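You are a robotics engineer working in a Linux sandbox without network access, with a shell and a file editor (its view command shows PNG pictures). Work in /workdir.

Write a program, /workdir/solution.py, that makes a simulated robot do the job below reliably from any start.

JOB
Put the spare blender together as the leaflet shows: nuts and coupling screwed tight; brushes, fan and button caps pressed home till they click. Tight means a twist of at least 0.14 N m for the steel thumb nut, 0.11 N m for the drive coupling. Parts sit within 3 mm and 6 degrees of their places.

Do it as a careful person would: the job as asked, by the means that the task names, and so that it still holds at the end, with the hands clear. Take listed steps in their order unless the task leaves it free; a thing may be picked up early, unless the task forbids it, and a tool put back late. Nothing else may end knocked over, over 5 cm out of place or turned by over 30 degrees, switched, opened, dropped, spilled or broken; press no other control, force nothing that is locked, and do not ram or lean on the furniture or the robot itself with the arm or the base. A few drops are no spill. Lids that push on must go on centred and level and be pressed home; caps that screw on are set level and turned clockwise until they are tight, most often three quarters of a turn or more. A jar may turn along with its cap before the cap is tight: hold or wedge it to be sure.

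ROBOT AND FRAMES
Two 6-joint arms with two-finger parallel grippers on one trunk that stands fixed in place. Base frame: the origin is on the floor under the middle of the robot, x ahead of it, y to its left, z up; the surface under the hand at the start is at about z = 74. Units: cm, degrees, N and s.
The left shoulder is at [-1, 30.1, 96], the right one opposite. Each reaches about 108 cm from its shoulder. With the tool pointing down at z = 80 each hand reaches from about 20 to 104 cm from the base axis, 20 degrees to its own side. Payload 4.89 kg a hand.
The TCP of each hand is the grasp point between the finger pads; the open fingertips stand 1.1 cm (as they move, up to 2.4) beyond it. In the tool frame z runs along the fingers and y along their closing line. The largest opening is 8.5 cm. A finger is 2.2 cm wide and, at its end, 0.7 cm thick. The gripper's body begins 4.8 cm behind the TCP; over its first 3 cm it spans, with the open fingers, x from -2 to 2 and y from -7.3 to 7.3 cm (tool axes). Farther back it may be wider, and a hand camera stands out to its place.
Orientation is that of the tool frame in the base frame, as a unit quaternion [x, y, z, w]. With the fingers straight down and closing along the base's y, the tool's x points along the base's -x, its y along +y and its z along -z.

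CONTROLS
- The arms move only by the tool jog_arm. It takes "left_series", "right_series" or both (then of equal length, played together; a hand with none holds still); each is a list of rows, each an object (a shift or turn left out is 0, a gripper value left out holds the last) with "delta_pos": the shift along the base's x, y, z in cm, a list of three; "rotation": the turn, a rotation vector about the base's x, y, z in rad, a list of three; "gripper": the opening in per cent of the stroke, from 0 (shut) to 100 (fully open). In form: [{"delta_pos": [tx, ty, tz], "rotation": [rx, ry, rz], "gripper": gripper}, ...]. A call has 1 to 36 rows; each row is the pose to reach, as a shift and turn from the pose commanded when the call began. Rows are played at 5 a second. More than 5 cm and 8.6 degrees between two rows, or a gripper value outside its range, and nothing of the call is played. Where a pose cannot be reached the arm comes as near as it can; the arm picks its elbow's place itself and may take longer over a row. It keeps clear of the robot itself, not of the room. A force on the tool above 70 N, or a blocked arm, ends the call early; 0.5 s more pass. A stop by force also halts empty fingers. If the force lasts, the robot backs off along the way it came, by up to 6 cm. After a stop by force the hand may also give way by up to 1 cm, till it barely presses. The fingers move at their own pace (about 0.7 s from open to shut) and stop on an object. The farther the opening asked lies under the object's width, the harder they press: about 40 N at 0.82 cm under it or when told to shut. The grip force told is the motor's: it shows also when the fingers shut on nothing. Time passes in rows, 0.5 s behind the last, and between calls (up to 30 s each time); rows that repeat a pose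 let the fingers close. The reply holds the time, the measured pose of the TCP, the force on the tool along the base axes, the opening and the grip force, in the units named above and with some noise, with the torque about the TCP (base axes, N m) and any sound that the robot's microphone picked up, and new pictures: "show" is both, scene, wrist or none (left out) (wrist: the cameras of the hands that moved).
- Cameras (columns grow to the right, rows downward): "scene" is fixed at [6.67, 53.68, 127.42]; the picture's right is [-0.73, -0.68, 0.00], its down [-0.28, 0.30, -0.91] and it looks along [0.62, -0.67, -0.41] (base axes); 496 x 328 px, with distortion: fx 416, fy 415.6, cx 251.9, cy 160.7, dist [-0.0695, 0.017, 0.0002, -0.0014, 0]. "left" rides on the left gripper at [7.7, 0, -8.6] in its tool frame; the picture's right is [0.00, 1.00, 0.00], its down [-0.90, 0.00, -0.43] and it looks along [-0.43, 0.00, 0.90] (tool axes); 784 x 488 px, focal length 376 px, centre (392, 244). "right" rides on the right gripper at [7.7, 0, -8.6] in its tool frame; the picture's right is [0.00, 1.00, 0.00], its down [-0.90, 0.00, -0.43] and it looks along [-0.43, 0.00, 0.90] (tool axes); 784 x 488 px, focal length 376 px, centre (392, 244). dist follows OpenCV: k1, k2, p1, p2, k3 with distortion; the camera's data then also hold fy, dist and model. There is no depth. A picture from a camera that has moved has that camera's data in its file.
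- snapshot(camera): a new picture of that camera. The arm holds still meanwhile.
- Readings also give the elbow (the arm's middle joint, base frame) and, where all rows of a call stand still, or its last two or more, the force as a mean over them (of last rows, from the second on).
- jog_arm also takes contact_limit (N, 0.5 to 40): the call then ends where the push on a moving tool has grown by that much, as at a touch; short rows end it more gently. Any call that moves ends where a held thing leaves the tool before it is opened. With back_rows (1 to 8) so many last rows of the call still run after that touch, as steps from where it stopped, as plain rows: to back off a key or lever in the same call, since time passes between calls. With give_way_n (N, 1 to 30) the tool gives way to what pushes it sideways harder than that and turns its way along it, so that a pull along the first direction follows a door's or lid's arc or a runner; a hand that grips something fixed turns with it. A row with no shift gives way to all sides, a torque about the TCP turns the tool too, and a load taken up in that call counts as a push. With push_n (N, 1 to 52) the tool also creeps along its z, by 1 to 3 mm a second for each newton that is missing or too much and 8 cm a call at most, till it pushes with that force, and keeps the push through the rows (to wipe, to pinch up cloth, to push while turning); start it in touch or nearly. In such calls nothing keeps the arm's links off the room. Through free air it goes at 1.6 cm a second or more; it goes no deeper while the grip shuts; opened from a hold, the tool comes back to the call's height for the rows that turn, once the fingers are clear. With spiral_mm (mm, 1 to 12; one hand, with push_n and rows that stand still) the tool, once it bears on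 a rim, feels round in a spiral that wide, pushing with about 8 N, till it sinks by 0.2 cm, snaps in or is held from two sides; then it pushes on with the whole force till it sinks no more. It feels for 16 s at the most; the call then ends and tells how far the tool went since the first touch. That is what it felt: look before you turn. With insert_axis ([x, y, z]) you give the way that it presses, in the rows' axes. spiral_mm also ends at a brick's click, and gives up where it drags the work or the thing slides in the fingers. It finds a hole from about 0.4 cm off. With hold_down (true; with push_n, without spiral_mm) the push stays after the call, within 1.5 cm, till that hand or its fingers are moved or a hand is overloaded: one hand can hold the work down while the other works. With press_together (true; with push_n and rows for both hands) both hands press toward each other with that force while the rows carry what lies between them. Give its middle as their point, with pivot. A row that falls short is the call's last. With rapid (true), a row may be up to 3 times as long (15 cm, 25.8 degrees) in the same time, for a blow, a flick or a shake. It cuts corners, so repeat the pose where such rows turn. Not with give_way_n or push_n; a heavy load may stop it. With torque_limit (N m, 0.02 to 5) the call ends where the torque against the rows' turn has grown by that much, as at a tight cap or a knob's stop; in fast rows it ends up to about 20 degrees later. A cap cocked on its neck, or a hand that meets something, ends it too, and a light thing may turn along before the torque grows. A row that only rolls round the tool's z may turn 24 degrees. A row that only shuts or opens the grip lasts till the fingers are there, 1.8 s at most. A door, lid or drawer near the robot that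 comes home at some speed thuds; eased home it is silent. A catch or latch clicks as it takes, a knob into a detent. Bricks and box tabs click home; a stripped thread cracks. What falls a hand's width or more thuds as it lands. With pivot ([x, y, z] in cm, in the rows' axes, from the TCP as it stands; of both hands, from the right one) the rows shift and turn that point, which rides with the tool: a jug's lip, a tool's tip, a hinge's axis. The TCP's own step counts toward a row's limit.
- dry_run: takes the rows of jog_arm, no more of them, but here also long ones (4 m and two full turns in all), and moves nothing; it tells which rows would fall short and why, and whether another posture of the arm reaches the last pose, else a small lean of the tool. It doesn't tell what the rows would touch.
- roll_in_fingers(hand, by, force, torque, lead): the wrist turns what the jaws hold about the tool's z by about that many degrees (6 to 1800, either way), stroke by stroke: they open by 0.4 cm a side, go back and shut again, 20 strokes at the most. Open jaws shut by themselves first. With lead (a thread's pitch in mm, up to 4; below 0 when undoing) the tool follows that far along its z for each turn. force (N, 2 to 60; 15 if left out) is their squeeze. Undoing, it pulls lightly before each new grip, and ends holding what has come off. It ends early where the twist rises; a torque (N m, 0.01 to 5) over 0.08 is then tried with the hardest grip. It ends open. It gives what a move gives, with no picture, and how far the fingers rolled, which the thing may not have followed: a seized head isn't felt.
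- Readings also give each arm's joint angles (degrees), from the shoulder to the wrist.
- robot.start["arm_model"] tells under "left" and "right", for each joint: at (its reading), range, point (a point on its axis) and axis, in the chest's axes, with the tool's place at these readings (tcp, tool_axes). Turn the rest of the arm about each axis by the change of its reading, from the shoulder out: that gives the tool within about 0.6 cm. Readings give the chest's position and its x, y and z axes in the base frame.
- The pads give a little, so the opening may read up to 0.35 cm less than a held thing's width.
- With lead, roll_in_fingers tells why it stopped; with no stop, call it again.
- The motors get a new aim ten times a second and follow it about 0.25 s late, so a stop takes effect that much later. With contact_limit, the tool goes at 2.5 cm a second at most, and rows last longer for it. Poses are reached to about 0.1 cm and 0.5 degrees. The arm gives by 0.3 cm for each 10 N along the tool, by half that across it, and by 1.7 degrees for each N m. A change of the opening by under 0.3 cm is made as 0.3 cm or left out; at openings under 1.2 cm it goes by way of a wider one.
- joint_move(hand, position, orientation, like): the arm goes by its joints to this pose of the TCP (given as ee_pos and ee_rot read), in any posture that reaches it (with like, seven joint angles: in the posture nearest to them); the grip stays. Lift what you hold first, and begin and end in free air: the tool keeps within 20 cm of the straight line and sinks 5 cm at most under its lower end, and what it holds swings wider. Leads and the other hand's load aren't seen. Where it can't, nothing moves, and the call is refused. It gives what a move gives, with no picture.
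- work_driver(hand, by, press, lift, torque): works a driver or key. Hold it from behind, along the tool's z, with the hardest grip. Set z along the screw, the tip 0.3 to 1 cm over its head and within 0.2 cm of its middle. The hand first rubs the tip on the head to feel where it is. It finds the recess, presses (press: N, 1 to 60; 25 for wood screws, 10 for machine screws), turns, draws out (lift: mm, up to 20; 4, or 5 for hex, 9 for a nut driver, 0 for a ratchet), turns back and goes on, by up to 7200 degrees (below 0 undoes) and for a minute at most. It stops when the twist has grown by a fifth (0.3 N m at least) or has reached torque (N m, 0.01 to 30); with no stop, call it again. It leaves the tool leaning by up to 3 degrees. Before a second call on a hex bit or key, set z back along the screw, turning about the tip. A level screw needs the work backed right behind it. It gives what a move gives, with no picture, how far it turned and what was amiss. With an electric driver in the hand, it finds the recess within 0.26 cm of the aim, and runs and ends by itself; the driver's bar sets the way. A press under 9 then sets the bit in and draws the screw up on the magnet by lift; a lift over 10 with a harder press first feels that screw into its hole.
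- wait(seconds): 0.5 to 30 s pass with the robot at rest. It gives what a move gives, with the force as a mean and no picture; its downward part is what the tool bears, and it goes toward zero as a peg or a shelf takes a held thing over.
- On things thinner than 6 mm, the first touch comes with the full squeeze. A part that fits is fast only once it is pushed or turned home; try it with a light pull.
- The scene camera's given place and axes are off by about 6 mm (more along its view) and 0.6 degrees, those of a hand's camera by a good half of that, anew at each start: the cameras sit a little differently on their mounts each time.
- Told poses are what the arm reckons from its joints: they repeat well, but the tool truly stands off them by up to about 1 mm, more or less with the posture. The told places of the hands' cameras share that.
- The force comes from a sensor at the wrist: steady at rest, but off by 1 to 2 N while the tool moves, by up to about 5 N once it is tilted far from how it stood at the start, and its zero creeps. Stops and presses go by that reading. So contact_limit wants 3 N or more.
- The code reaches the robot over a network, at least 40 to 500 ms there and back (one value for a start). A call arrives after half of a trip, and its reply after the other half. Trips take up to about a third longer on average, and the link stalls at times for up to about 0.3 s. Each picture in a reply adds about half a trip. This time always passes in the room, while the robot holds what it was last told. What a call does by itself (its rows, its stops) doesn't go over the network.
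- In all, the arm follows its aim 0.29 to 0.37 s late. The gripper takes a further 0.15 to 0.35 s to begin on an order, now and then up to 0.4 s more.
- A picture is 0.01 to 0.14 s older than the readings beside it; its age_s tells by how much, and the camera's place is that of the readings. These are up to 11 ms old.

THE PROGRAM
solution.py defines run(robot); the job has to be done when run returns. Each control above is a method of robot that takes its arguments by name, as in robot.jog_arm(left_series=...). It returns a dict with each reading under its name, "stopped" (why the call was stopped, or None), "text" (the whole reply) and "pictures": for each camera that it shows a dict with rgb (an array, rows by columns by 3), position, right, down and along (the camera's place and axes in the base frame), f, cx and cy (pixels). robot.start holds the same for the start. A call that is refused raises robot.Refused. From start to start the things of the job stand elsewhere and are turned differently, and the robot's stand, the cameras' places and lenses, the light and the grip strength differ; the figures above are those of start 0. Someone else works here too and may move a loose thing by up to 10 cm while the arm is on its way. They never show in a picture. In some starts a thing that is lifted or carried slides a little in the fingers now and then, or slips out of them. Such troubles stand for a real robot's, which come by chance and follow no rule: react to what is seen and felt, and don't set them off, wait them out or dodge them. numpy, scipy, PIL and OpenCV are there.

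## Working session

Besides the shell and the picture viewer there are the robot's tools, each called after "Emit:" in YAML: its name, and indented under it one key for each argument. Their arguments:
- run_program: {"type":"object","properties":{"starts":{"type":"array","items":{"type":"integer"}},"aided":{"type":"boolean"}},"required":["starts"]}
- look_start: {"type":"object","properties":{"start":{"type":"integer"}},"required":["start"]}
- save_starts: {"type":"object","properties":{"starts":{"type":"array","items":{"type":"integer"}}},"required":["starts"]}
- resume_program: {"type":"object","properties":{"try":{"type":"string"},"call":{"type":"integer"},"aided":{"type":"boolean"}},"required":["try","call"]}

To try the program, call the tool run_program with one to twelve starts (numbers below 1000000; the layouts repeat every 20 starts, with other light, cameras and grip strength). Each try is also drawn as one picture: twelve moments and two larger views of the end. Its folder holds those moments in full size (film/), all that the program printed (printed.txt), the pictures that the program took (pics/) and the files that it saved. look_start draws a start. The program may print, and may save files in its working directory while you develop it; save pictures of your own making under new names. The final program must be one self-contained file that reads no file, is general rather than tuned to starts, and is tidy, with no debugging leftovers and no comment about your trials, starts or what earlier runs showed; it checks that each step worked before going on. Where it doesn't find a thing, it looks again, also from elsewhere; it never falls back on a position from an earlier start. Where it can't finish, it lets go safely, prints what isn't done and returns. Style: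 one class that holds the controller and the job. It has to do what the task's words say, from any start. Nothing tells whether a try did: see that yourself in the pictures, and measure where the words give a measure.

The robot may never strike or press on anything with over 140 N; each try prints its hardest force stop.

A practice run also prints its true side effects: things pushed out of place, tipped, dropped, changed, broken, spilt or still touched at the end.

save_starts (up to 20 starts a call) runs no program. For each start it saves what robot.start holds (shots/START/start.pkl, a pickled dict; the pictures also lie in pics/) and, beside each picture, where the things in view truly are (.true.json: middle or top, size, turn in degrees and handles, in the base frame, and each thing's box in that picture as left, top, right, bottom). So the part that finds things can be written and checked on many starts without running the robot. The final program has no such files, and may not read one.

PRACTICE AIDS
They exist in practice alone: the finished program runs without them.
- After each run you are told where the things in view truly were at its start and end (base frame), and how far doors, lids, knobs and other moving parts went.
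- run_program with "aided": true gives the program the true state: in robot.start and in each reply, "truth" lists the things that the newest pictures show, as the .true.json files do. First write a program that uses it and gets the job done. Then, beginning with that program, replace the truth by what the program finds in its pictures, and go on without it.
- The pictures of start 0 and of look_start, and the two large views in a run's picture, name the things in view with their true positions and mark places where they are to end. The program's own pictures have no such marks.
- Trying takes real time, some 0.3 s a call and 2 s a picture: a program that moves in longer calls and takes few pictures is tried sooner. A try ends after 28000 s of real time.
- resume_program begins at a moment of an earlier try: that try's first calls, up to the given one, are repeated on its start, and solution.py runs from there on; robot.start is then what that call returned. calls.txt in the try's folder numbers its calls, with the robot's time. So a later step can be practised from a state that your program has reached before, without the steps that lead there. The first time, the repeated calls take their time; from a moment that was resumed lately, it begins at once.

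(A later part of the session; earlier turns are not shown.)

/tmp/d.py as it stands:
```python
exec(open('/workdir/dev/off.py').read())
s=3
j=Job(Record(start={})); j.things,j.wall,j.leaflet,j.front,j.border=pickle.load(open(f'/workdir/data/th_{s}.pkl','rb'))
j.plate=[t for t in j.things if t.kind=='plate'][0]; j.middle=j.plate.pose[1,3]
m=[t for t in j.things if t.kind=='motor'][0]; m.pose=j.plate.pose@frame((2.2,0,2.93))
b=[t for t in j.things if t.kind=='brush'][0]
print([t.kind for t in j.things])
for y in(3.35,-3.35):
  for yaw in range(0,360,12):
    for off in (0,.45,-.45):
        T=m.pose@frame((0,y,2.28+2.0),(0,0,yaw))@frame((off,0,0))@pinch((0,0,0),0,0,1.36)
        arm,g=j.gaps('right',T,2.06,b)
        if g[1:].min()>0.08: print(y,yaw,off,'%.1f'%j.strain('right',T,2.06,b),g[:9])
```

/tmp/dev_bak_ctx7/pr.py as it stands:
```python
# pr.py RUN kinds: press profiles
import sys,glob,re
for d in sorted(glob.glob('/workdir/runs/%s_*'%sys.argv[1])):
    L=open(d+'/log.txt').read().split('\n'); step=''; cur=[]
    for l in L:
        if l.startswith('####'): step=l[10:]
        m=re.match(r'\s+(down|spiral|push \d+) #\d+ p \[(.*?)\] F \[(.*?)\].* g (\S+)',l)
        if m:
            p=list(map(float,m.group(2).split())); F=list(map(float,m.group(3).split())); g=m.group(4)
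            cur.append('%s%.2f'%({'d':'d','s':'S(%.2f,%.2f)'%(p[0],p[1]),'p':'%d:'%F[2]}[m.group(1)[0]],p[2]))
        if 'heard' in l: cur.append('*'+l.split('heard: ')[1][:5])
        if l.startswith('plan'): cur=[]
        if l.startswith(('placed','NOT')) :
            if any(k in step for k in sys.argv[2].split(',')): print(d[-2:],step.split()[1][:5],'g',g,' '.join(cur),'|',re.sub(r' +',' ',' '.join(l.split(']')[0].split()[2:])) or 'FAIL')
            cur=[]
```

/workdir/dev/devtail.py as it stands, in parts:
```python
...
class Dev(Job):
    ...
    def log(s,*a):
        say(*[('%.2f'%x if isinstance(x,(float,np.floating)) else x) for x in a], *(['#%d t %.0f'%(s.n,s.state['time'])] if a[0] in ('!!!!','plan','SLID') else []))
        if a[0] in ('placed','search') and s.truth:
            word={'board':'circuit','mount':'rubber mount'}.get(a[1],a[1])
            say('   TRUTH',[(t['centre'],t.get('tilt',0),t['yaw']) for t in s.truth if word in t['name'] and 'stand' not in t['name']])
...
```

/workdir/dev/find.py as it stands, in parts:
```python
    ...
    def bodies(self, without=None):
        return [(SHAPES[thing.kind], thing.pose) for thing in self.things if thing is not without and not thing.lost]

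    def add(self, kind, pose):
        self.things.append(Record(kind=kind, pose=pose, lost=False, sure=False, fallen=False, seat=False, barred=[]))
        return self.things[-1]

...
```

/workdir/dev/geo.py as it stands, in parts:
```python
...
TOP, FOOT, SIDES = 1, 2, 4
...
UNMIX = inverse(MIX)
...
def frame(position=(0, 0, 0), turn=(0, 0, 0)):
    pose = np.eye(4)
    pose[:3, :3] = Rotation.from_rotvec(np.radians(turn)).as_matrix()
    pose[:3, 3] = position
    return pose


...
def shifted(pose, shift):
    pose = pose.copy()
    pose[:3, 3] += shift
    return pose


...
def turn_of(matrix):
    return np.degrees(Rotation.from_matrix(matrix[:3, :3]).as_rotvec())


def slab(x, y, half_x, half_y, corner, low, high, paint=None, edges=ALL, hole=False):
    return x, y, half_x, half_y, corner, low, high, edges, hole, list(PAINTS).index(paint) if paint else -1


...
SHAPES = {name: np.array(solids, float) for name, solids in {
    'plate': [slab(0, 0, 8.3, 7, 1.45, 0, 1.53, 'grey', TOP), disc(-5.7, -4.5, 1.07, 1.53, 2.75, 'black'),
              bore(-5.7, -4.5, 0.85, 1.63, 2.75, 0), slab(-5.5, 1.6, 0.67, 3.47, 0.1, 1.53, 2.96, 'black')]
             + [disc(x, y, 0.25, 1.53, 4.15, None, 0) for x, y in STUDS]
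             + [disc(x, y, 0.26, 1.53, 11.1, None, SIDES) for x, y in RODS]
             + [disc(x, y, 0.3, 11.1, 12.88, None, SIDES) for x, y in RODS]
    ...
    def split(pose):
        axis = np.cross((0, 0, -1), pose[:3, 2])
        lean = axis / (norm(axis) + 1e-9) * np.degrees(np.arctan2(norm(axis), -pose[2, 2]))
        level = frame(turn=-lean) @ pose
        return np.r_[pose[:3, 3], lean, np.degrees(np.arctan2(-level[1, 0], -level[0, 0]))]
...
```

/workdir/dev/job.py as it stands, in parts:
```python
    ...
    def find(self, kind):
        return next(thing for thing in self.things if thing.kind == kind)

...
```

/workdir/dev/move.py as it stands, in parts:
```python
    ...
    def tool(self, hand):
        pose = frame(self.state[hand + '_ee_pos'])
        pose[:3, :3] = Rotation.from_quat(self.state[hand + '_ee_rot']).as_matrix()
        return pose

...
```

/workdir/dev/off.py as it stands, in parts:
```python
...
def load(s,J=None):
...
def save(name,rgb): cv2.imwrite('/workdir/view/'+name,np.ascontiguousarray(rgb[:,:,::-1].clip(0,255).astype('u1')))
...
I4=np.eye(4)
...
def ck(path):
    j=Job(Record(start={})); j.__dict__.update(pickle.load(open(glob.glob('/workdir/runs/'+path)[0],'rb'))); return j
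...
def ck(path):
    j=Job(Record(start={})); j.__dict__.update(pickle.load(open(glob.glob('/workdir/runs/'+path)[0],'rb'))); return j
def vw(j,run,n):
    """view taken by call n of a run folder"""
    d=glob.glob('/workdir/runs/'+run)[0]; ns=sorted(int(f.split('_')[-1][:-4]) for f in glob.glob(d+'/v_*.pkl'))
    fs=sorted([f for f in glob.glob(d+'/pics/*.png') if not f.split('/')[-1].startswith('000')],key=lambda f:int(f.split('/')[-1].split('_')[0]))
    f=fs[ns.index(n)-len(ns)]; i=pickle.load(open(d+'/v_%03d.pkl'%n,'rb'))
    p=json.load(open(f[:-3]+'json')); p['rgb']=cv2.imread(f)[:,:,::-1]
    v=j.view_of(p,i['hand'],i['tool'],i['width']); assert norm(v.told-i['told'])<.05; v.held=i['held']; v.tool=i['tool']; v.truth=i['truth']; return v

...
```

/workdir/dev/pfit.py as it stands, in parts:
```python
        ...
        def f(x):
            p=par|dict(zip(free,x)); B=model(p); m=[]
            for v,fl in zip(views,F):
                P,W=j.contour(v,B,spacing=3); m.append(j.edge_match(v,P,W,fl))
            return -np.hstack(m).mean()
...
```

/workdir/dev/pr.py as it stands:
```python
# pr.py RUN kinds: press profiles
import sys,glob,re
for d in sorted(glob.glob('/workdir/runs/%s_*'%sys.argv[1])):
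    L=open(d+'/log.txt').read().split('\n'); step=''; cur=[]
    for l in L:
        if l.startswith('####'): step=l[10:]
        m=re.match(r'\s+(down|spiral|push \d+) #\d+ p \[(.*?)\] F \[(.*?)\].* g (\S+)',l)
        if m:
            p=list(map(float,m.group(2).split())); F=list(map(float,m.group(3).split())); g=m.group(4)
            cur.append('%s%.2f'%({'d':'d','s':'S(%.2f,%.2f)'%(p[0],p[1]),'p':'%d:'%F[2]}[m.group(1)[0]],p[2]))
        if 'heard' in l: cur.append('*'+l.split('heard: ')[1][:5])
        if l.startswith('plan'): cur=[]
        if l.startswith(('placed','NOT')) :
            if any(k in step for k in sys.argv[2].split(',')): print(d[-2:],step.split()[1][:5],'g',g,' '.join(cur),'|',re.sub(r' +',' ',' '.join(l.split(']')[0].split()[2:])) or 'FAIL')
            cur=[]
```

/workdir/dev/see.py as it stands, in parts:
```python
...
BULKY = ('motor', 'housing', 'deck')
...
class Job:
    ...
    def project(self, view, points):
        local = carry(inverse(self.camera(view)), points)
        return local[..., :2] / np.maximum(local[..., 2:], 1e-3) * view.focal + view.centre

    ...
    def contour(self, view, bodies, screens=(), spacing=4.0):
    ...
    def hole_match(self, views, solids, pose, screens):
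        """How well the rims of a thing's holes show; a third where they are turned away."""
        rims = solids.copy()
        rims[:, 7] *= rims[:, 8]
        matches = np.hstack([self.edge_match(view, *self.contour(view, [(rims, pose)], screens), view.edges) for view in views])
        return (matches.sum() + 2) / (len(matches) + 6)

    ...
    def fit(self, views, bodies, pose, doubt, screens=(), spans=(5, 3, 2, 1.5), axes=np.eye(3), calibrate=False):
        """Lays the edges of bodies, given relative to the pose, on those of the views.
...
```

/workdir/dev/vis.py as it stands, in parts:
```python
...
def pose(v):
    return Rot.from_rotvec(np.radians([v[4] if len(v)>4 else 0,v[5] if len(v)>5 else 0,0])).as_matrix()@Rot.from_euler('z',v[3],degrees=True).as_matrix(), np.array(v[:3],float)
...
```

```bash
cd /workdir; cat > /tmp/c.py <<'E'
exec(open('/workdir/dev/off.py').read())
def crop(j,run,n,p,R=90):
    v=vw(j,run,n); u=j.project(v,np.array(p)).round().astype(int)
    im=np.pad((v.mixed@UNMIX),((R,R),(R,R),(0,0))); u=np.clip(u,0,(783,487))
    im=cv2.resize(im[u[1]:u[1]+2*R,u[0]:u[0]+2*R],(330,330),interpolation=cv2.INTER_CUBIC)
    print(n,[t for t in v.truth if 'circuit' in t['name']][:1] if n==last else '')
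    return 255*(im.clip(0)/255)**.7
rows=[]
for run,c,p in (('023_start40',380,(87.1,-12.1,75)),('023_start58',459,(71.7,-7.8,75))):
    d='/workdir/runs/'+run; j=ck(run+'/ck_%d.pkl'%c)
    ns=sorted(int(f.split('_')[-1][:-4]) for f in glob.glob(d+'/v_*.pkl')); use=[n for n in ns if n>c][:3]; last=use[0]
    rows.append(np.hstack([crop(j,run,n,p) for n in [c]+use]))
save('c.png',np.vstack(rows))
E
python3 /tmp/c.py
```

```text
380 
382 [{'name': 'circuit board', 'centre': [87.1, -12.1, 74.9], 'size': [6.0, 1.2, 5.5], 'yaw': -87.0, 'tilt': 96, 'foot_top_z': [74.0, 75.8]}]
384 
386 
459 
461 [{'name': 'circuit board', 'centre': [71.7, -7.8, 74.8], 'size': [6.0, 1.2, 5.5], 'yaw': -54.0, 'tilt': 70, 'foot_top_z': [73.1, 76.6]}]
463 
465 
```

View /workdir/view/c.png

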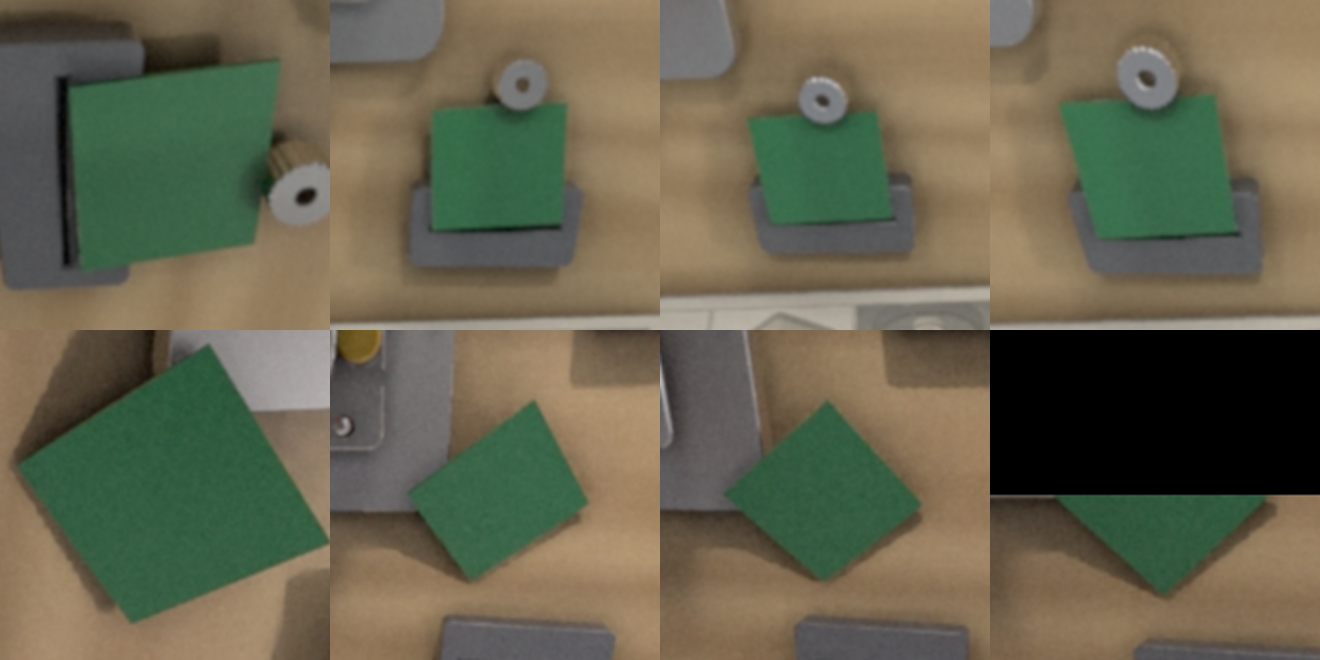

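```bash
cd /workdir; awk '/#### step 19/{p=1} /search red/{if(p) exit} p' runs/023_start53/log.txt | cut -c1-190 | sed 's/  */ /g'; for x in "54 649" "57 376" "57 790" "58 383"; do set -- $x; echo "== $1"; grep -B3 -A4 "#$2 jog" runs/023_start$1/log.txt | cut -c1-150 | sed 's/  */ /g'; done
```

```text
#### step 19 red
plan red right 12.20 direct [ 63. -22.07 85.49] tool z [ 0. 0. -1.] x [-0.67 0.74 0. ] #823 t 2276
seen red [ 51.03 -17.28 74.04] [ 0.05 -0.06 0.05] [ 0.01 -0.01 -0. ] match 0.82 paint 0.72 spread [0.12 0.43 1.05]
seen red [ 51.03 -17.25 73.98] [ 0.05 -0.03 -0.01] [ 0.01 -0.02 -0. ] match 0.86 paint 0.73 spread [0.11 0.09 0.29]
 grip #840 p [ 0. -0.02 0.02] F [-0.9 -2.7 -0.3] T [0.38, -0.12, -0.02] w 2.08 g 45.5
held False red [ 0.03 -0.05 0. ] [ 0. -0.02 0. ] match [0.73] 37
held True red [-0. -0. 0.01] [ 0. -0.02 -0. ] match [0.74 0.74 0.14 0.25] 37
 lifted #842 p [0. 0.01 2.45] F [-2. -2.6 -1. ] T [0.36, -0.25, -0.04] w 2.08 g 45.4
held True red [-0. -0. 0.7] [-0. 0. 0.] match [-0.07 0.29 0.29 0.29] 39
SLID [-0. 0. 0.69] [-0. 0.02 0. ] #844 t 2319
group [-0.06 -0.03 0.06] [-0.12 0.26 0.13] match 0.75 829
host deck [-0.01 -0.02 0.04 -0.12 -0.21 0.07] match 0.77 365 spread [0.11 0.08 0.18]
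== checkpoint 844 t 2318.7 cpu 97
 #847 jog_arm stopped in row 8: touch
 down #847 p [0.07 0.04 0.31] F [-1.1 -2.3 0.4] T [0.34, -0.15, -0.02] w 2.05 g 44.7
 #848 jog_arm stopped in row 4: touch
 down #848 p [0.07 0.04 0.31] F [-1.5 -2.1 0.5] T [0.32, -0.2, -0.01] w 2.05 g 44.2
 push 0 #849 p [0.09 0.05 0.3 ] F [-2.9 -2.6 10.6] T [0.3, -0.1, -0.01] w 2.05 g 44.1
 #850 jog_arm the right tool went since the first touch: [-0.22, 0.11, -0.81] | stopped in row 3: it sank and bears again, or is held from two sides
 spiral #850 p [-0.11 0.14 -0.5 ] F [-0.8 -1.8 0.6] T [0.27, -0.1, -0.02] w 2.05 g 44.1
 push 8 #851 p [-0.09 0.16 -0.5 ] F [-2.7 -2.2 8.8] T [0.26, -0.04, -0.01] w 2.05 g 44.1
 push 16 #852 p [-0.08 0.18 -0.5 ] F [-4.3 -2.8 15.2] T [0.32, 0.03, 0.0] w 2.05 g 44.1
 #857 jog_arm stopped in row 11: touch
 push 16 #858 p [-0.06 0.2 -0.17] F [-5.3 -3.4 15.7] T [0.38, -0.09, 0.03] w 0.0 g 37.2
 push 26 #859 p [-0.04 0.21 -0.18] F [-7.2 -3.9 24.7] T [0.39, 0.01, 0.04] w 0.0 g 37.0
 push 36 #860 p [-0.02 0.23 -0.19] F [-9.3 -4.6 35.6] T [0.44, 0.11, 0.04] w 0.0 g 37.1
 push 46 #861 p [-0.01 0.25 -0.2 ] F [-10. -3.6 46.4] T [0.57, 0.19, 0.04] w 0.0 g 37.7
 push 52 #862 p [-0. 0.25 -0.2 ] F [-11.2 -3.9 51. ] T [0.59, 0.21, 0.04] w 0.0 g 36.8
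placed red [-0.15 0.09 0.49] [-0.12 -0.15 -0. ] match [0.11 0.1 0.05] 105 paint 0.41
 TRUTH []
!!!! the red is not in its place #868 t 2369
== checkpoint 868 t 2368.8 cpu 97
== 54
 push 16 #645 p [0.08 0.03 1.05] F [ 0. -2.7 11.8] T [0.08, -0.08, -0.01] w 1.24 g 0.1
 push 32 #646 p [0.11 0.04 0.05] F [-2.5 -3.8 25.4] T [0.11, 0.07, 0.01] w 1.28 g 1.9
 push 46 #647 p [0.11 0.04 0.05] F [-6.5 -4.4 44.1] T [-0.04, 0.37, 0.0] w 1.32 g 3.5
 #649 jog_arm stopped in row 3: the held thing left the tool
placed seal [0.03 0.05 0.01] [-0.45 -0.66 -0. ] match [0.82 0.82 0.82] 154 paint 0.68
 TRUTH [([61.2, -21.9, 85.8], 0, 155.0)]
== checkpoint 653 t 1359.7 cpu 76
#### step 15 coupling
== 57
 push 16 #373 p [ 0.04 -0.08 0.18] F [-2. -3. 16.2] T [-0.01, 0.12, 0.02] w 1.29 g 1.5
 #374 jog_arm heard: snap
 push 26 #374 p [ 0.03 -0.08 0.09] F [-4.8 -3.1 26.3] T [-0.13, 0.29, 0.01] w 0.99 g 6.8
 #376 jog_arm stopped in row 3: the held thing left the tool
placed fan [-0.01 -0.02 0.06] [ 0.15 0.58 -0. ] match [0.48 0.48 0.47] 163 paint 0.71
 TRUTH [([76.3, -16.9, 83.3], 0, 16.0)]
== checkpoint 380 t 616.3 cpu 48
#### step 8 capacitor
== 57
 push 16 #787 p [0.03 0.02 0.05] F [-0.3 -0.3 10.1] T [-0.02, 0.2, 0.01] w 1.24 g 0.1
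 push 32 #788 p [0.05 0.01 0.04] F [-4.6 -2.2 31.5] T [0.04, 0.5, 0.02] w 1.29 g 2.1
 push 46 #789 p [ 0.2 -0.02 0.04] F [-4.6 -4.3 47.1] T [0.05, 0.48, 0.03] w 1.29 g 2.3
 #790 jog_arm stopped in row 1: the held thing left the tool
placed seal [-0. 0.02 0.14] [ 0.23 -0.06 0. ] match [0.84 0.84 0.84] 144 paint 0.49
 TRUTH [([76.3, -16.9, 85.8], 0, -176.0)]
== checkpoint 795 t 1663.8 cpu 109
#### step 15 coupling
== 58
 push 16 #380 p [0.06 0.07 0.27] F [-1.1 0.5 14.8] T [-0.01, 0.06, 0.01] w 1.25 g 0.7
 #381 jog_arm heard: snap
 push 26 #381 p [0.17 0.05 0.1 ] F [-1.8 -1.9 23.8] T [-0.13, -0.02, 0.03] w 2.16 g 2.5
 #383 jog_arm stopped in row 3: the held thing left the tool
placed fan [ 0.05 -0.04 0.03] [-0.43 -0.56 -0. ] match [0.46 0.46 0.46] 165 paint 0.68
 TRUTH [([66.3, -16.9, 83.3], 0, -112.0)]
== checkpoint 387 t 637.7 cpu 50
#### step 8 capacitor
```

```bash
cd /workdir; python3 dev/pr.py 023 brush,fan,seal,green,blue,yellow,red | cut -c1-200
```

```text
40 brush g 38.5 d0.44 d0.44 8:0.43 15:0.36 16:0.38 *snap 24:-0.00 | [ 0.06 -0.09 -0.02
40 brush g 39.1 d0.55 d0.54 8:0.54 15:0.45 15:0.38 *snap 24:-0.01 | [0.01 0.01 0.07
40 fan g 0.9 d4.69 d0.35 d0.35 8:0.33 16:0.32 16:0.18 *snap 25:0.12 | [-0.01 -0.01 -0.12
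53 brush g 37.2 d0.49 d0.49 8:0.49 12:0.26 *snap 13:0.02 | [ 0.01 -0.05 0.08
53 brush g 43.0 d0.39 d0.39 8:0.38 *snap 13:0.01 | [-0. 0.06 0.
53 fan g 3.7 d4.72 d0.39 d0.39 8:0.37 15:0.35 16:0.20 *snap 25:0.08 | [ 0.03 -0.02 0.13
53 seal g 2.2 d1.85 d1.84 17:1.80 S(-0.20,-0.10)1.07 8:1.06 12:0.75 11:0.41 30:0.09 44:0.08 | [-0.03 -0.05 0.11
53 green g 37.1 d0.47 d0.51 0:0.12 9:0.03 15:0.02 15:0.07 *snap 23:-0.04 | [ 0.18 0.04 -0.07
53 blue g 37.1 d0.07 8:0.06 15:0.05 16:0.12 *snap 23:0.02 | [ 0.04 -0.03 0.01
53 yello g 37.1 d0.07 8:0.06 15:0.05 14:0.08 25:0.05 *snap 35:-0.04 | [ 0.1 -0.01 0.05
53 red g 36.8 d0.31 d0.31 10:0.30 S(-0.11,0.14)-0.50 8:-0.50 15:-0.50 15:-0.17 24:-0.18 35:-0.19 46:-0.20 51:-0.20 | [-0.15 0.09 0.49
54 brush g 44.0 d0.40 d0.35 6:0.26 *snap 14:0.01 | [ 0.06 -0.06 -0.02
54 brush g 42.1 d1.27 d0.20 d0.20 7:0.17 *snap 15:0.00 | [ 0.04 0.03 -0.01
54 fan g 1.8 d4.75 d4.73 8:4.70 S(-0.06,-0.12)0.40 8:0.36 15:0.28 15:0.22 *snap 24:0.11 | [ 0.05 -0.03 0.17
54 seal g 3.5 d1.81 d1.79 11:1.50 8:1.36 14:1.19 11:1.05 25:0.05 44:0.05 | [0.03 0.05 0.01
54 green g 40.0 d0.48 d0.03 7:0.01 *snap 12:-0.10 | [-0.03 0.05 -0.04
54 blue g 34.6 d-0.06 7:-0.07 16:-0.09 *snap 14:-0.06 | [ 0.04 0.02 -0.17
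54 yello g 41.5 d-0.01 7:-0.02 14:-0.04 *snap | [0. 0.03 0.03
54 red g 34.8 d-0.01 8:-0.02 14:-0.03 16:0.02 *snap 23:-0.11 | [ 0.09 0.01 -0.14
55 brush g 49.4 d0.39 d0.39 7:0.39 *snap 12:0.03 | [ 0.06 -0.05 0.02
55 brush g 48.2 d0.46 d0.46 9:0.46 *snap 12:0.13 | [0.03 0.06 0.13
55 fan g 0.9 d4.51 d0.18 d0.18 6:0.17 15:0.16 14:0.22 *snap 23:0.11 | [ 0.03 -0.02 0.
55 seal g 4.1 d1.85 d1.84 15:1.82 S(-0.08,-0.05)0.85 7:0.85 9:0.41 12:0.10 32:0.09 45:0.09 | [ 0.04 -0.02 0.08
55 green g 42.4 d0.49 d0.48 1:0.09 7:0.04 *snap 16:-0.06 | [-0.03 0.04 -0.
55 blue g 39.7 d0.55 d0.53 1:0.22 7:0.07 16:0.06 17:0.14 26:0.11 *snap 35:0.03 | [ 0.06 -0.02 -0.02
55 yello g 39.7 d0.04 7:0.03 14:0.02 14:0.10 *snap 26:0.02 | [0.05 0. 0.01
55 red g 42.6 d-0.05 7:-0.05 *snap 14:-0.15 | [ 0.08 0.04 -0.04
56 brush g 35.3 d1.11 d1.12 8:1.12 S(0.02,-0.19)0.41 6:0.37 15:0.24 14:0.40 *snap 25:0.00 | [0.09 0.01 0.02
56 brush g 41.5 d0.27 d0.22 *snap 6:0.09 | [-0.03 0.01 0.1
56 fan g 2.6 d4.60 d0.29 d0.29 7:0.28 15:0.26 15:0.19 *snap 26:0.09 | [0.05 0.02 0.02
56 seal g 3.7 d1.84 d1.82 15:1.64 6:1.63 8:1.23 10:0.77 29:0.04 45:0.03 | [0.08 0.02 0.06
56 green g 35.2 d-0.02 7:-0.03 16:-0.04 *snap 13:-0.08 | [-0.01 0.01 -0.11
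56 blue g 34.7 d0.53 d0.08 7:0.07 16:0.06 *snap 14:-0.03 | [ 0.1 0.01 -0.12
56 yello g 35.3 d0.68 d0.68 7:0.66 S(-0.15,-0.16)0.20 7:0.18 16:0.15 16:0.05 *snap 25:-0.04 | [ 0.05 0.02 -0.09
56 red g 39.8 d0.05 9:0.04 *snap 13:-0.05 | [ 0.08 0.02 -0.09
57 brush g 31.4 d0.75 d0.62 d0.60 8:0.60 15:0.50 16:0.47 *snap 19:-0.01 | [ 0.07 -0.03 -0.03
57 brush g 31.5 d0.58 d0.56 8:0.56 15:0.45 16:0.35 *snap 25:-0.02 | [0.03 0.05 0.03
57 fan g 6.8 d4.70 d4.71 7:4.71 S(0.08,-0.19)0.35 9:0.32 17:0.31 16:0.18 *snap 26:0.09 | [-0.01 -0.02 0.06
57 seal g 2.3 d1.93 d1.92 7:1.38 6:1.30 8:0.67 10:0.05 31:0.04 47:0.04 | [-0. 0.02 0.14
57 green g 32.0 d0.65 d0.62 3:0.55 S(-0.17,-0.11)0.12 9:0.10 15:0.09 15:0.11 *snap 24:-0.03 | [-0.17 -0.04 0.02
57 blue g 32.5 d0.53 d0.04 9:0.03 17:0.02 15:0.12 *snap 25:-0.00 | [ 0.04 -0. -0.04
57 yello g 32.1 d0.11 d0.11 8:0.10 16:0.09 14:0.10 *snap 25:-0.01 | [ 0.07 -0.02 -0.
57 red g 31.1 d0.36 d-0.07 9:-0.08 15:-0.09 15:-0.01 *snap 26:-0.14 | [ 0.07 0.06 -0.01
58 brush g 42.0 d0.51 d0.50 6:0.50 14:0.37 *snap 14:0.08 | [ 0.05 -0.04 -0.04
58 brush g 48.7 d0.35 d0.35 8:0.34 *snap 13:-0.03 | [-0.03 0.02 -0.02
58 fan g 2.5 d0.28 d0.29 8:0.27 17:0.26 14:0.27 *snap 23:0.10 | [ 0.05 -0.04 0.03
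59 brush g 37.1 d0.45 d0.40 8:0.34 11:0.10 *snap 15:0.01 | [-0.01 0.06 -0.14
59 brush g 36.7 d1.29 d0.80 d0.51 d0.51 8:0.50 15:0.44 15:0.41 *snap 22:0.02 | [ 0.04 0.01 -0.09
59 fan g 9.0 d0.28 d0.28 7:0.26 14:0.26 16:0.25 24:0.20 *snap 35:0.13 | [ 0.04 -0.05 0.1
59 seal g 6.9 d-0.00 7:-0.00 16:-0.00 15:0.07 33:0.07 45:0.07 | [-0. 0.02 0.01
59 green g 41.7 d-0.03 8:-0.04 *snap 12:-0.15 | [-0.01 0.07 -0.1
59 blue g 40.7 d0.05 8:0.04 *snap 14:-0.06 | [ 0.06 0.06 -0.09
59 yello g 37.0 d0.05 8:0.04 15:0.02 *snap 15:-0.00 | [ 0.02 0.05 -0.11
59 red g 37.1 d0.41 d-0.01 7:-0.02 14:-0.03 15:0.11 *snap 24:0.03 | [ 0.03 0.04 -0.05
```

```bash
cd /workdir; ls runs/023_start53/8[3-7]*.jpg; python3 - <<'E'
import cv2,numpy as np
d='/workdir/runs/023_start53/'
a=[cv2.imread(d+f) for f in ('841_held1.jpg','844_held1.jpg','868_placed.jpg')]
print(a[0].shape)
cv2.imwrite('/workdir/view/c.png',np.hstack([x[330:830,584:984] for x in a]))
E
```

```text
runs/023_start53/841_held0.jpg
runs/023_start53/841_held1.jpg
runs/023_start53/844_held1.jpg
runs/023_start53/844_host.jpg
runs/023_start53/868_placed.jpg
runs/023_start53/868_placed2.jpg
(976, 1568, 3)
```

View /workdir/view/c.png

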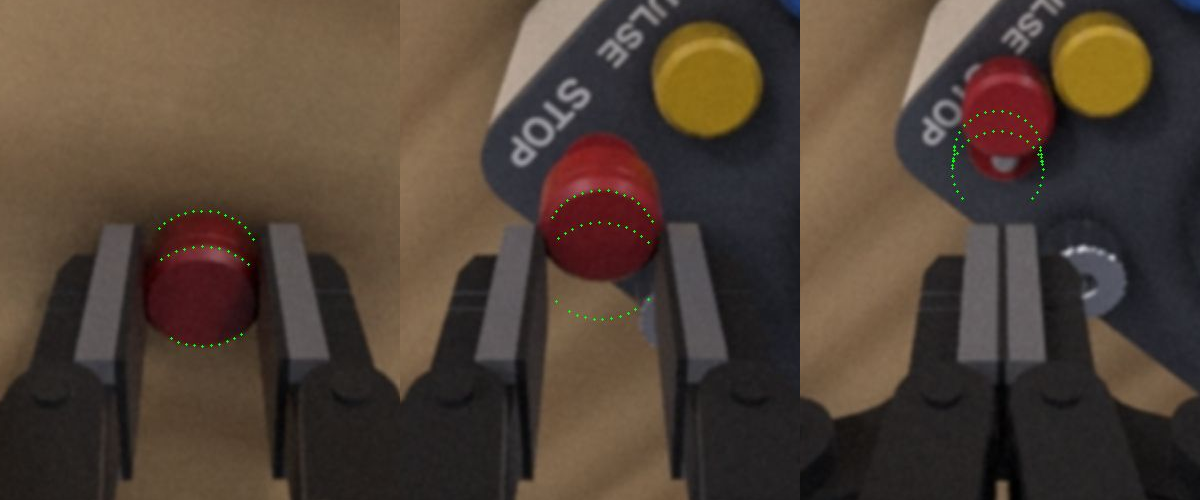

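```bash
cd /workdir
cat > /tmp/h.py <<'E'
exec(open('/workdir/dev/off.py').read())
import re
Job.log=lambda s,*a: None
for d in sorted(sum((glob.glob('/workdir/runs/'+a) for a in sys.argv[1:]),[])):
    run=d.split('/')[-1]; L=open(d+'/log.txt').read().split('\n'); out=[]
    for i,l in enumerate(L):
        if l.startswith('== checkpoint') and L[i-1].startswith(('host','tip')):
            c=int(l.split()[2]); j=ck(run+'/ck_%d.pkl'%c)
            if not j.load: continue
            v=vw(j,run,c); tool=v.tool; v.held=[]; kind=j.load.thing.kind
            if kind in BULKY: continue
            grip=tool@frame((0,0,1.8)); body=[(SHAPES[kind],inverse(grip)@tool@j.load.hold)]
            axes=np.c_[np.cross(tool[:3,1],(0,0,1)),tool[:3,1],(0,0,1)]
            scr=j.bodies(j.load.thing)
            f=lambda x,z,doubt: j.fit([v],body,shifted(grip,axes@(x,0,-z)),doubt,scr,(5,4,3,2,1.5),axes)
            a=max((f(0,z,(.005,.01,.5,.1,.1,.1)) for z in (0,.25,.5,.75)),key=lambda s:s.match)
            b=max((f(x,z,(.3,.01,.3,.1,.1,.1)) for x,z in product((-1,-.5,.5,1),(-.5,0,.6))),key=lambda s:s.match)
            ch=axes.T@(b.pose[:3,3]-grip[:3,3])
            out.append((b.match-a.match,kind,c,a.match,b.match,ch[0],ch[2]))
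    out.sort(reverse=True)
    print(run,len(out),'min a %.2f'%min(o[3] for o in out),' | '.join('%s#%d %.2f>%.2f x%.2f z%.2f'%o[1:] for o in out[:3]),flush=True)
E
(python3 /tmp/h.py '023_*' > /tmp/h1.txt & python3 /tmp/h.py '021_*' > /tmp/h2.txt; wait); cat /tmp/h1.txt /tmp/h2.txt; python3 - <<'E'
import json,glob
names=set()
for f in glob.glob('/workdir/shots/*/pics/*.true.json')[:60]:
    d=json.load(open(f)); d=d if isinstance(d,list) else d.get('things',d)
    for t in d: names.add(t['name'])
print(names)
E
grep -h -E "^   (grip|lifted|down|push 8) " /workdir/runs/02[13]_*/log.txt | awk '{w=$(NF-2); if(w<0.8) print int(w*20)/20}' | sort -n | uniq -c | tr '\n' ';'
```

```text
023_start40 8 min a 0.25 mount#64 0.25>0.37 x0.44 z-0.59 | fan#309 0.57>0.69 x0.18 z-0.22 | mount#112 0.48>0.56 x0.48 z-0.47
023_start53 17 min a 0.32 red#844 0.52>0.81 x-1.04 z0.29 | coupling#675 0.48>0.56 x0.14 z-0.21 | brush#354 0.32>0.39 x0.28 z-0.39
023_start54 17 min a 0.37 seal#627 0.37>0.51 x0.28 z-0.48 | capacitor#376 0.61>0.70 x0.13 z-0.17 | mount#113 0.47>0.52 x0.23 z-0.32
023_start55 17 min a 0.27 mount#62 0.27>0.37 x0.45 z-0.47 | seal#604 0.44>0.52 x0.22 z-0.33 | fan#344 0.64>0.71 x0.08 z-0.06
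023_start56 17 min a 0.26 capacitor#405 0.62>0.72 x0.19 z-0.35 | seal#609 0.48>0.55 x0.16 z-0.26 | mount#127 0.51>0.55 x0.22 z-0.34
023_start57 18 min a 0.26 mount#117 0.26>0.42 x0.36 z-0.49 | fan#359 0.42>0.53 x0.35 z-0.34 | mount#65 0.41>0.49 x0.34 z-0.44
023_start58 8 min a 0.37 mount#60 0.42>0.56 x0.36 z-0.50 | capacitor#405 0.54>0.64 x0.17 z-0.40 | fan#369 0.60>0.67 x0.15 z-0.19
023_start59 18 min a 0.30 nut#611 0.53>0.70 x-0.24 z0.32 | nut#656 0.55>0.69 x-0.19 z0.18 | fan#376 0.61>0.70 x0.15 z-0.15
021_start25 20 min a 0.33 capacitor#372 0.46>0.58 x0.18 z-0.50 | nut#553 0.58>0.67 x0.03 z-0.04 | mount#142 0.46>0.54 x0.28 z-0.40
021_start26 7 min a 0.04 brush#274 0.04>0.44 x1.18 z0.41 | brush#255 0.04>0.43 x1.04 z0.28 | mount#90 0.33>0.45 x0.34 z-0.34
021_start27 17 min a 0.40 seal#589 0.53>0.65 x0.23 z-0.28 | mount#78 0.47>0.58 x0.26 z-0.31 | capacitor#373 0.53>0.63 x0.14 z-0.18
021_start28 17 min a 0.39 capacitor#362 0.51>0.63 x0.22 z-0.39 | seal#632 0.46>0.52 x0.24 z-0.31 | nut#593 0.60>0.64 x-0.11 z0.09
021_start29 17 min a 0.33 capacitor#374 0.53>0.66 x0.25 z-0.47 | mount#140 0.49>0.59 x0.38 z-0.52 | seal#638 0.51>0.60 x0.25 z-0.49
021_start30 17 min a 0.40 nut#559 0.52>0.62 x-0.20 z0.11 | capacitor#355 0.47>0.56 x0.18 z-0.37 | brush#289 0.40>0.48 x0.27 z-0.32
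021_start31 17 min a 0.30 mount#57 0.47>0.58 x0.40 z-0.51 | fan#272 0.62>0.72 x0.36 z-0.47 | nut#420 0.56>0.62 x-0.17 z0.12
021_start32 23 min a 0.28 red#883 0.28>0.74 x0.03 z1.17 | red#870 0.31>0.73 x0.01 z1.16 | capacitor#351 0.49>0.63 x0.24 z-0.40
{'capacitor', 'blender housing', 'blender deck', 'carbon brush', 'steel thumb nut', 'rubber mount', 'shaft seal', 'blender motor', 'drive coupling', 'circuit board', 'cooling fan'}
      5 0;     15 0.15;     63 0.2;      1 0.25;      6 0.3;     53 0.35;     17 0.45;     71 0.5;      7 0.55;
```

```bash
cd /workdir; cat > /tmp/c.py <<'E'
exec(open('/workdir/dev/off.py').read())
def over(j,v,bodies,p,R=70,z=4):
    im=cv2.resize((255*((v.mixed@UNMIX).clip(0)/255)**.7).astype('u1'),None,fx=z,fy=z,interpolation=cv2.INTER_CUBIC)
    pts,_=j.contour(v,bodies,spacing=5)
    for u in np.round((j.project(v,pts)+.5)*z-.5).astype(int): cv2.circle(im,(int(u[0]),int(u[1])),1,(255,0,0),-1)
    u=np.clip(j.project(v,np.array(p)).round().astype(int),0,(783,487))*z; im=np.pad(im,((R*z,R*z),(R*z,R*z),(0,0)))
    return im[u[1]:u[1]+2*R*z,u[0]:u[0]+2*R*z]
run='023_start58'; j=ck(run+'/ck_459.pkl'); d='/workdir/runs/'+run
ns=sorted(int(f.split('_')[-1][:-4]) for f in glob.glob(d+'/v_*.pkl')); print([n for n in ns if 440<n<470])
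vs=[vw(j,run,n) for n in (445,457,459,461,463,465)]
for v in vs: v.held=[]
h=j.find('holder'); b0=ck(run+'/ck_421.pkl').find('board').pose
S=np.array([slab(0,0,2.0,3.98,.4,0,1.5,'grey',TOP),slab(0,0,.16,3.1,0,.2,1.5,None,TOP,True)],float)
f=j.fit(vs,[(S[:1],I4)],h.pose,(.5,.5,.5,.1,.1,3),spans=(8,6,4,3,2,1.5)); print(f.pose[:3,3],turn_of(f.pose),f.match,f.spread, b0[:3,3])
for w in (.1,.13,.16,.19,.22,.26,.3):
    S[1,2]=w; print(w,j.hole_match(vs,S,f.pose,()))
S[1,2]=.16
save('c.png',np.hstack([over(j,v,[(S,f.pose)],f.pose[:3,3]+(0,0,1.5),R=80) for v in (vs[1],vs[2])]))
E
python3 /tmp/c.py
```

```text
[441, 445, 457, 459, 461, 463, 465, 467]
[79.42 -5.94 73.79] [ 0.05 -0.03 -3.32] 0.8389447049427378 [0.01 0.01 0.02 0.09 0.1  0.13] [79.64 -5.76 74.21]
0.1 0.9019021058183072
0.13 0.9201252520405417
0.16 0.9173206877281245
0.19 0.857274465417978
0.22 0.7539014738162244
0.26 0.666398228901396
0.3 0.542208897187349
```

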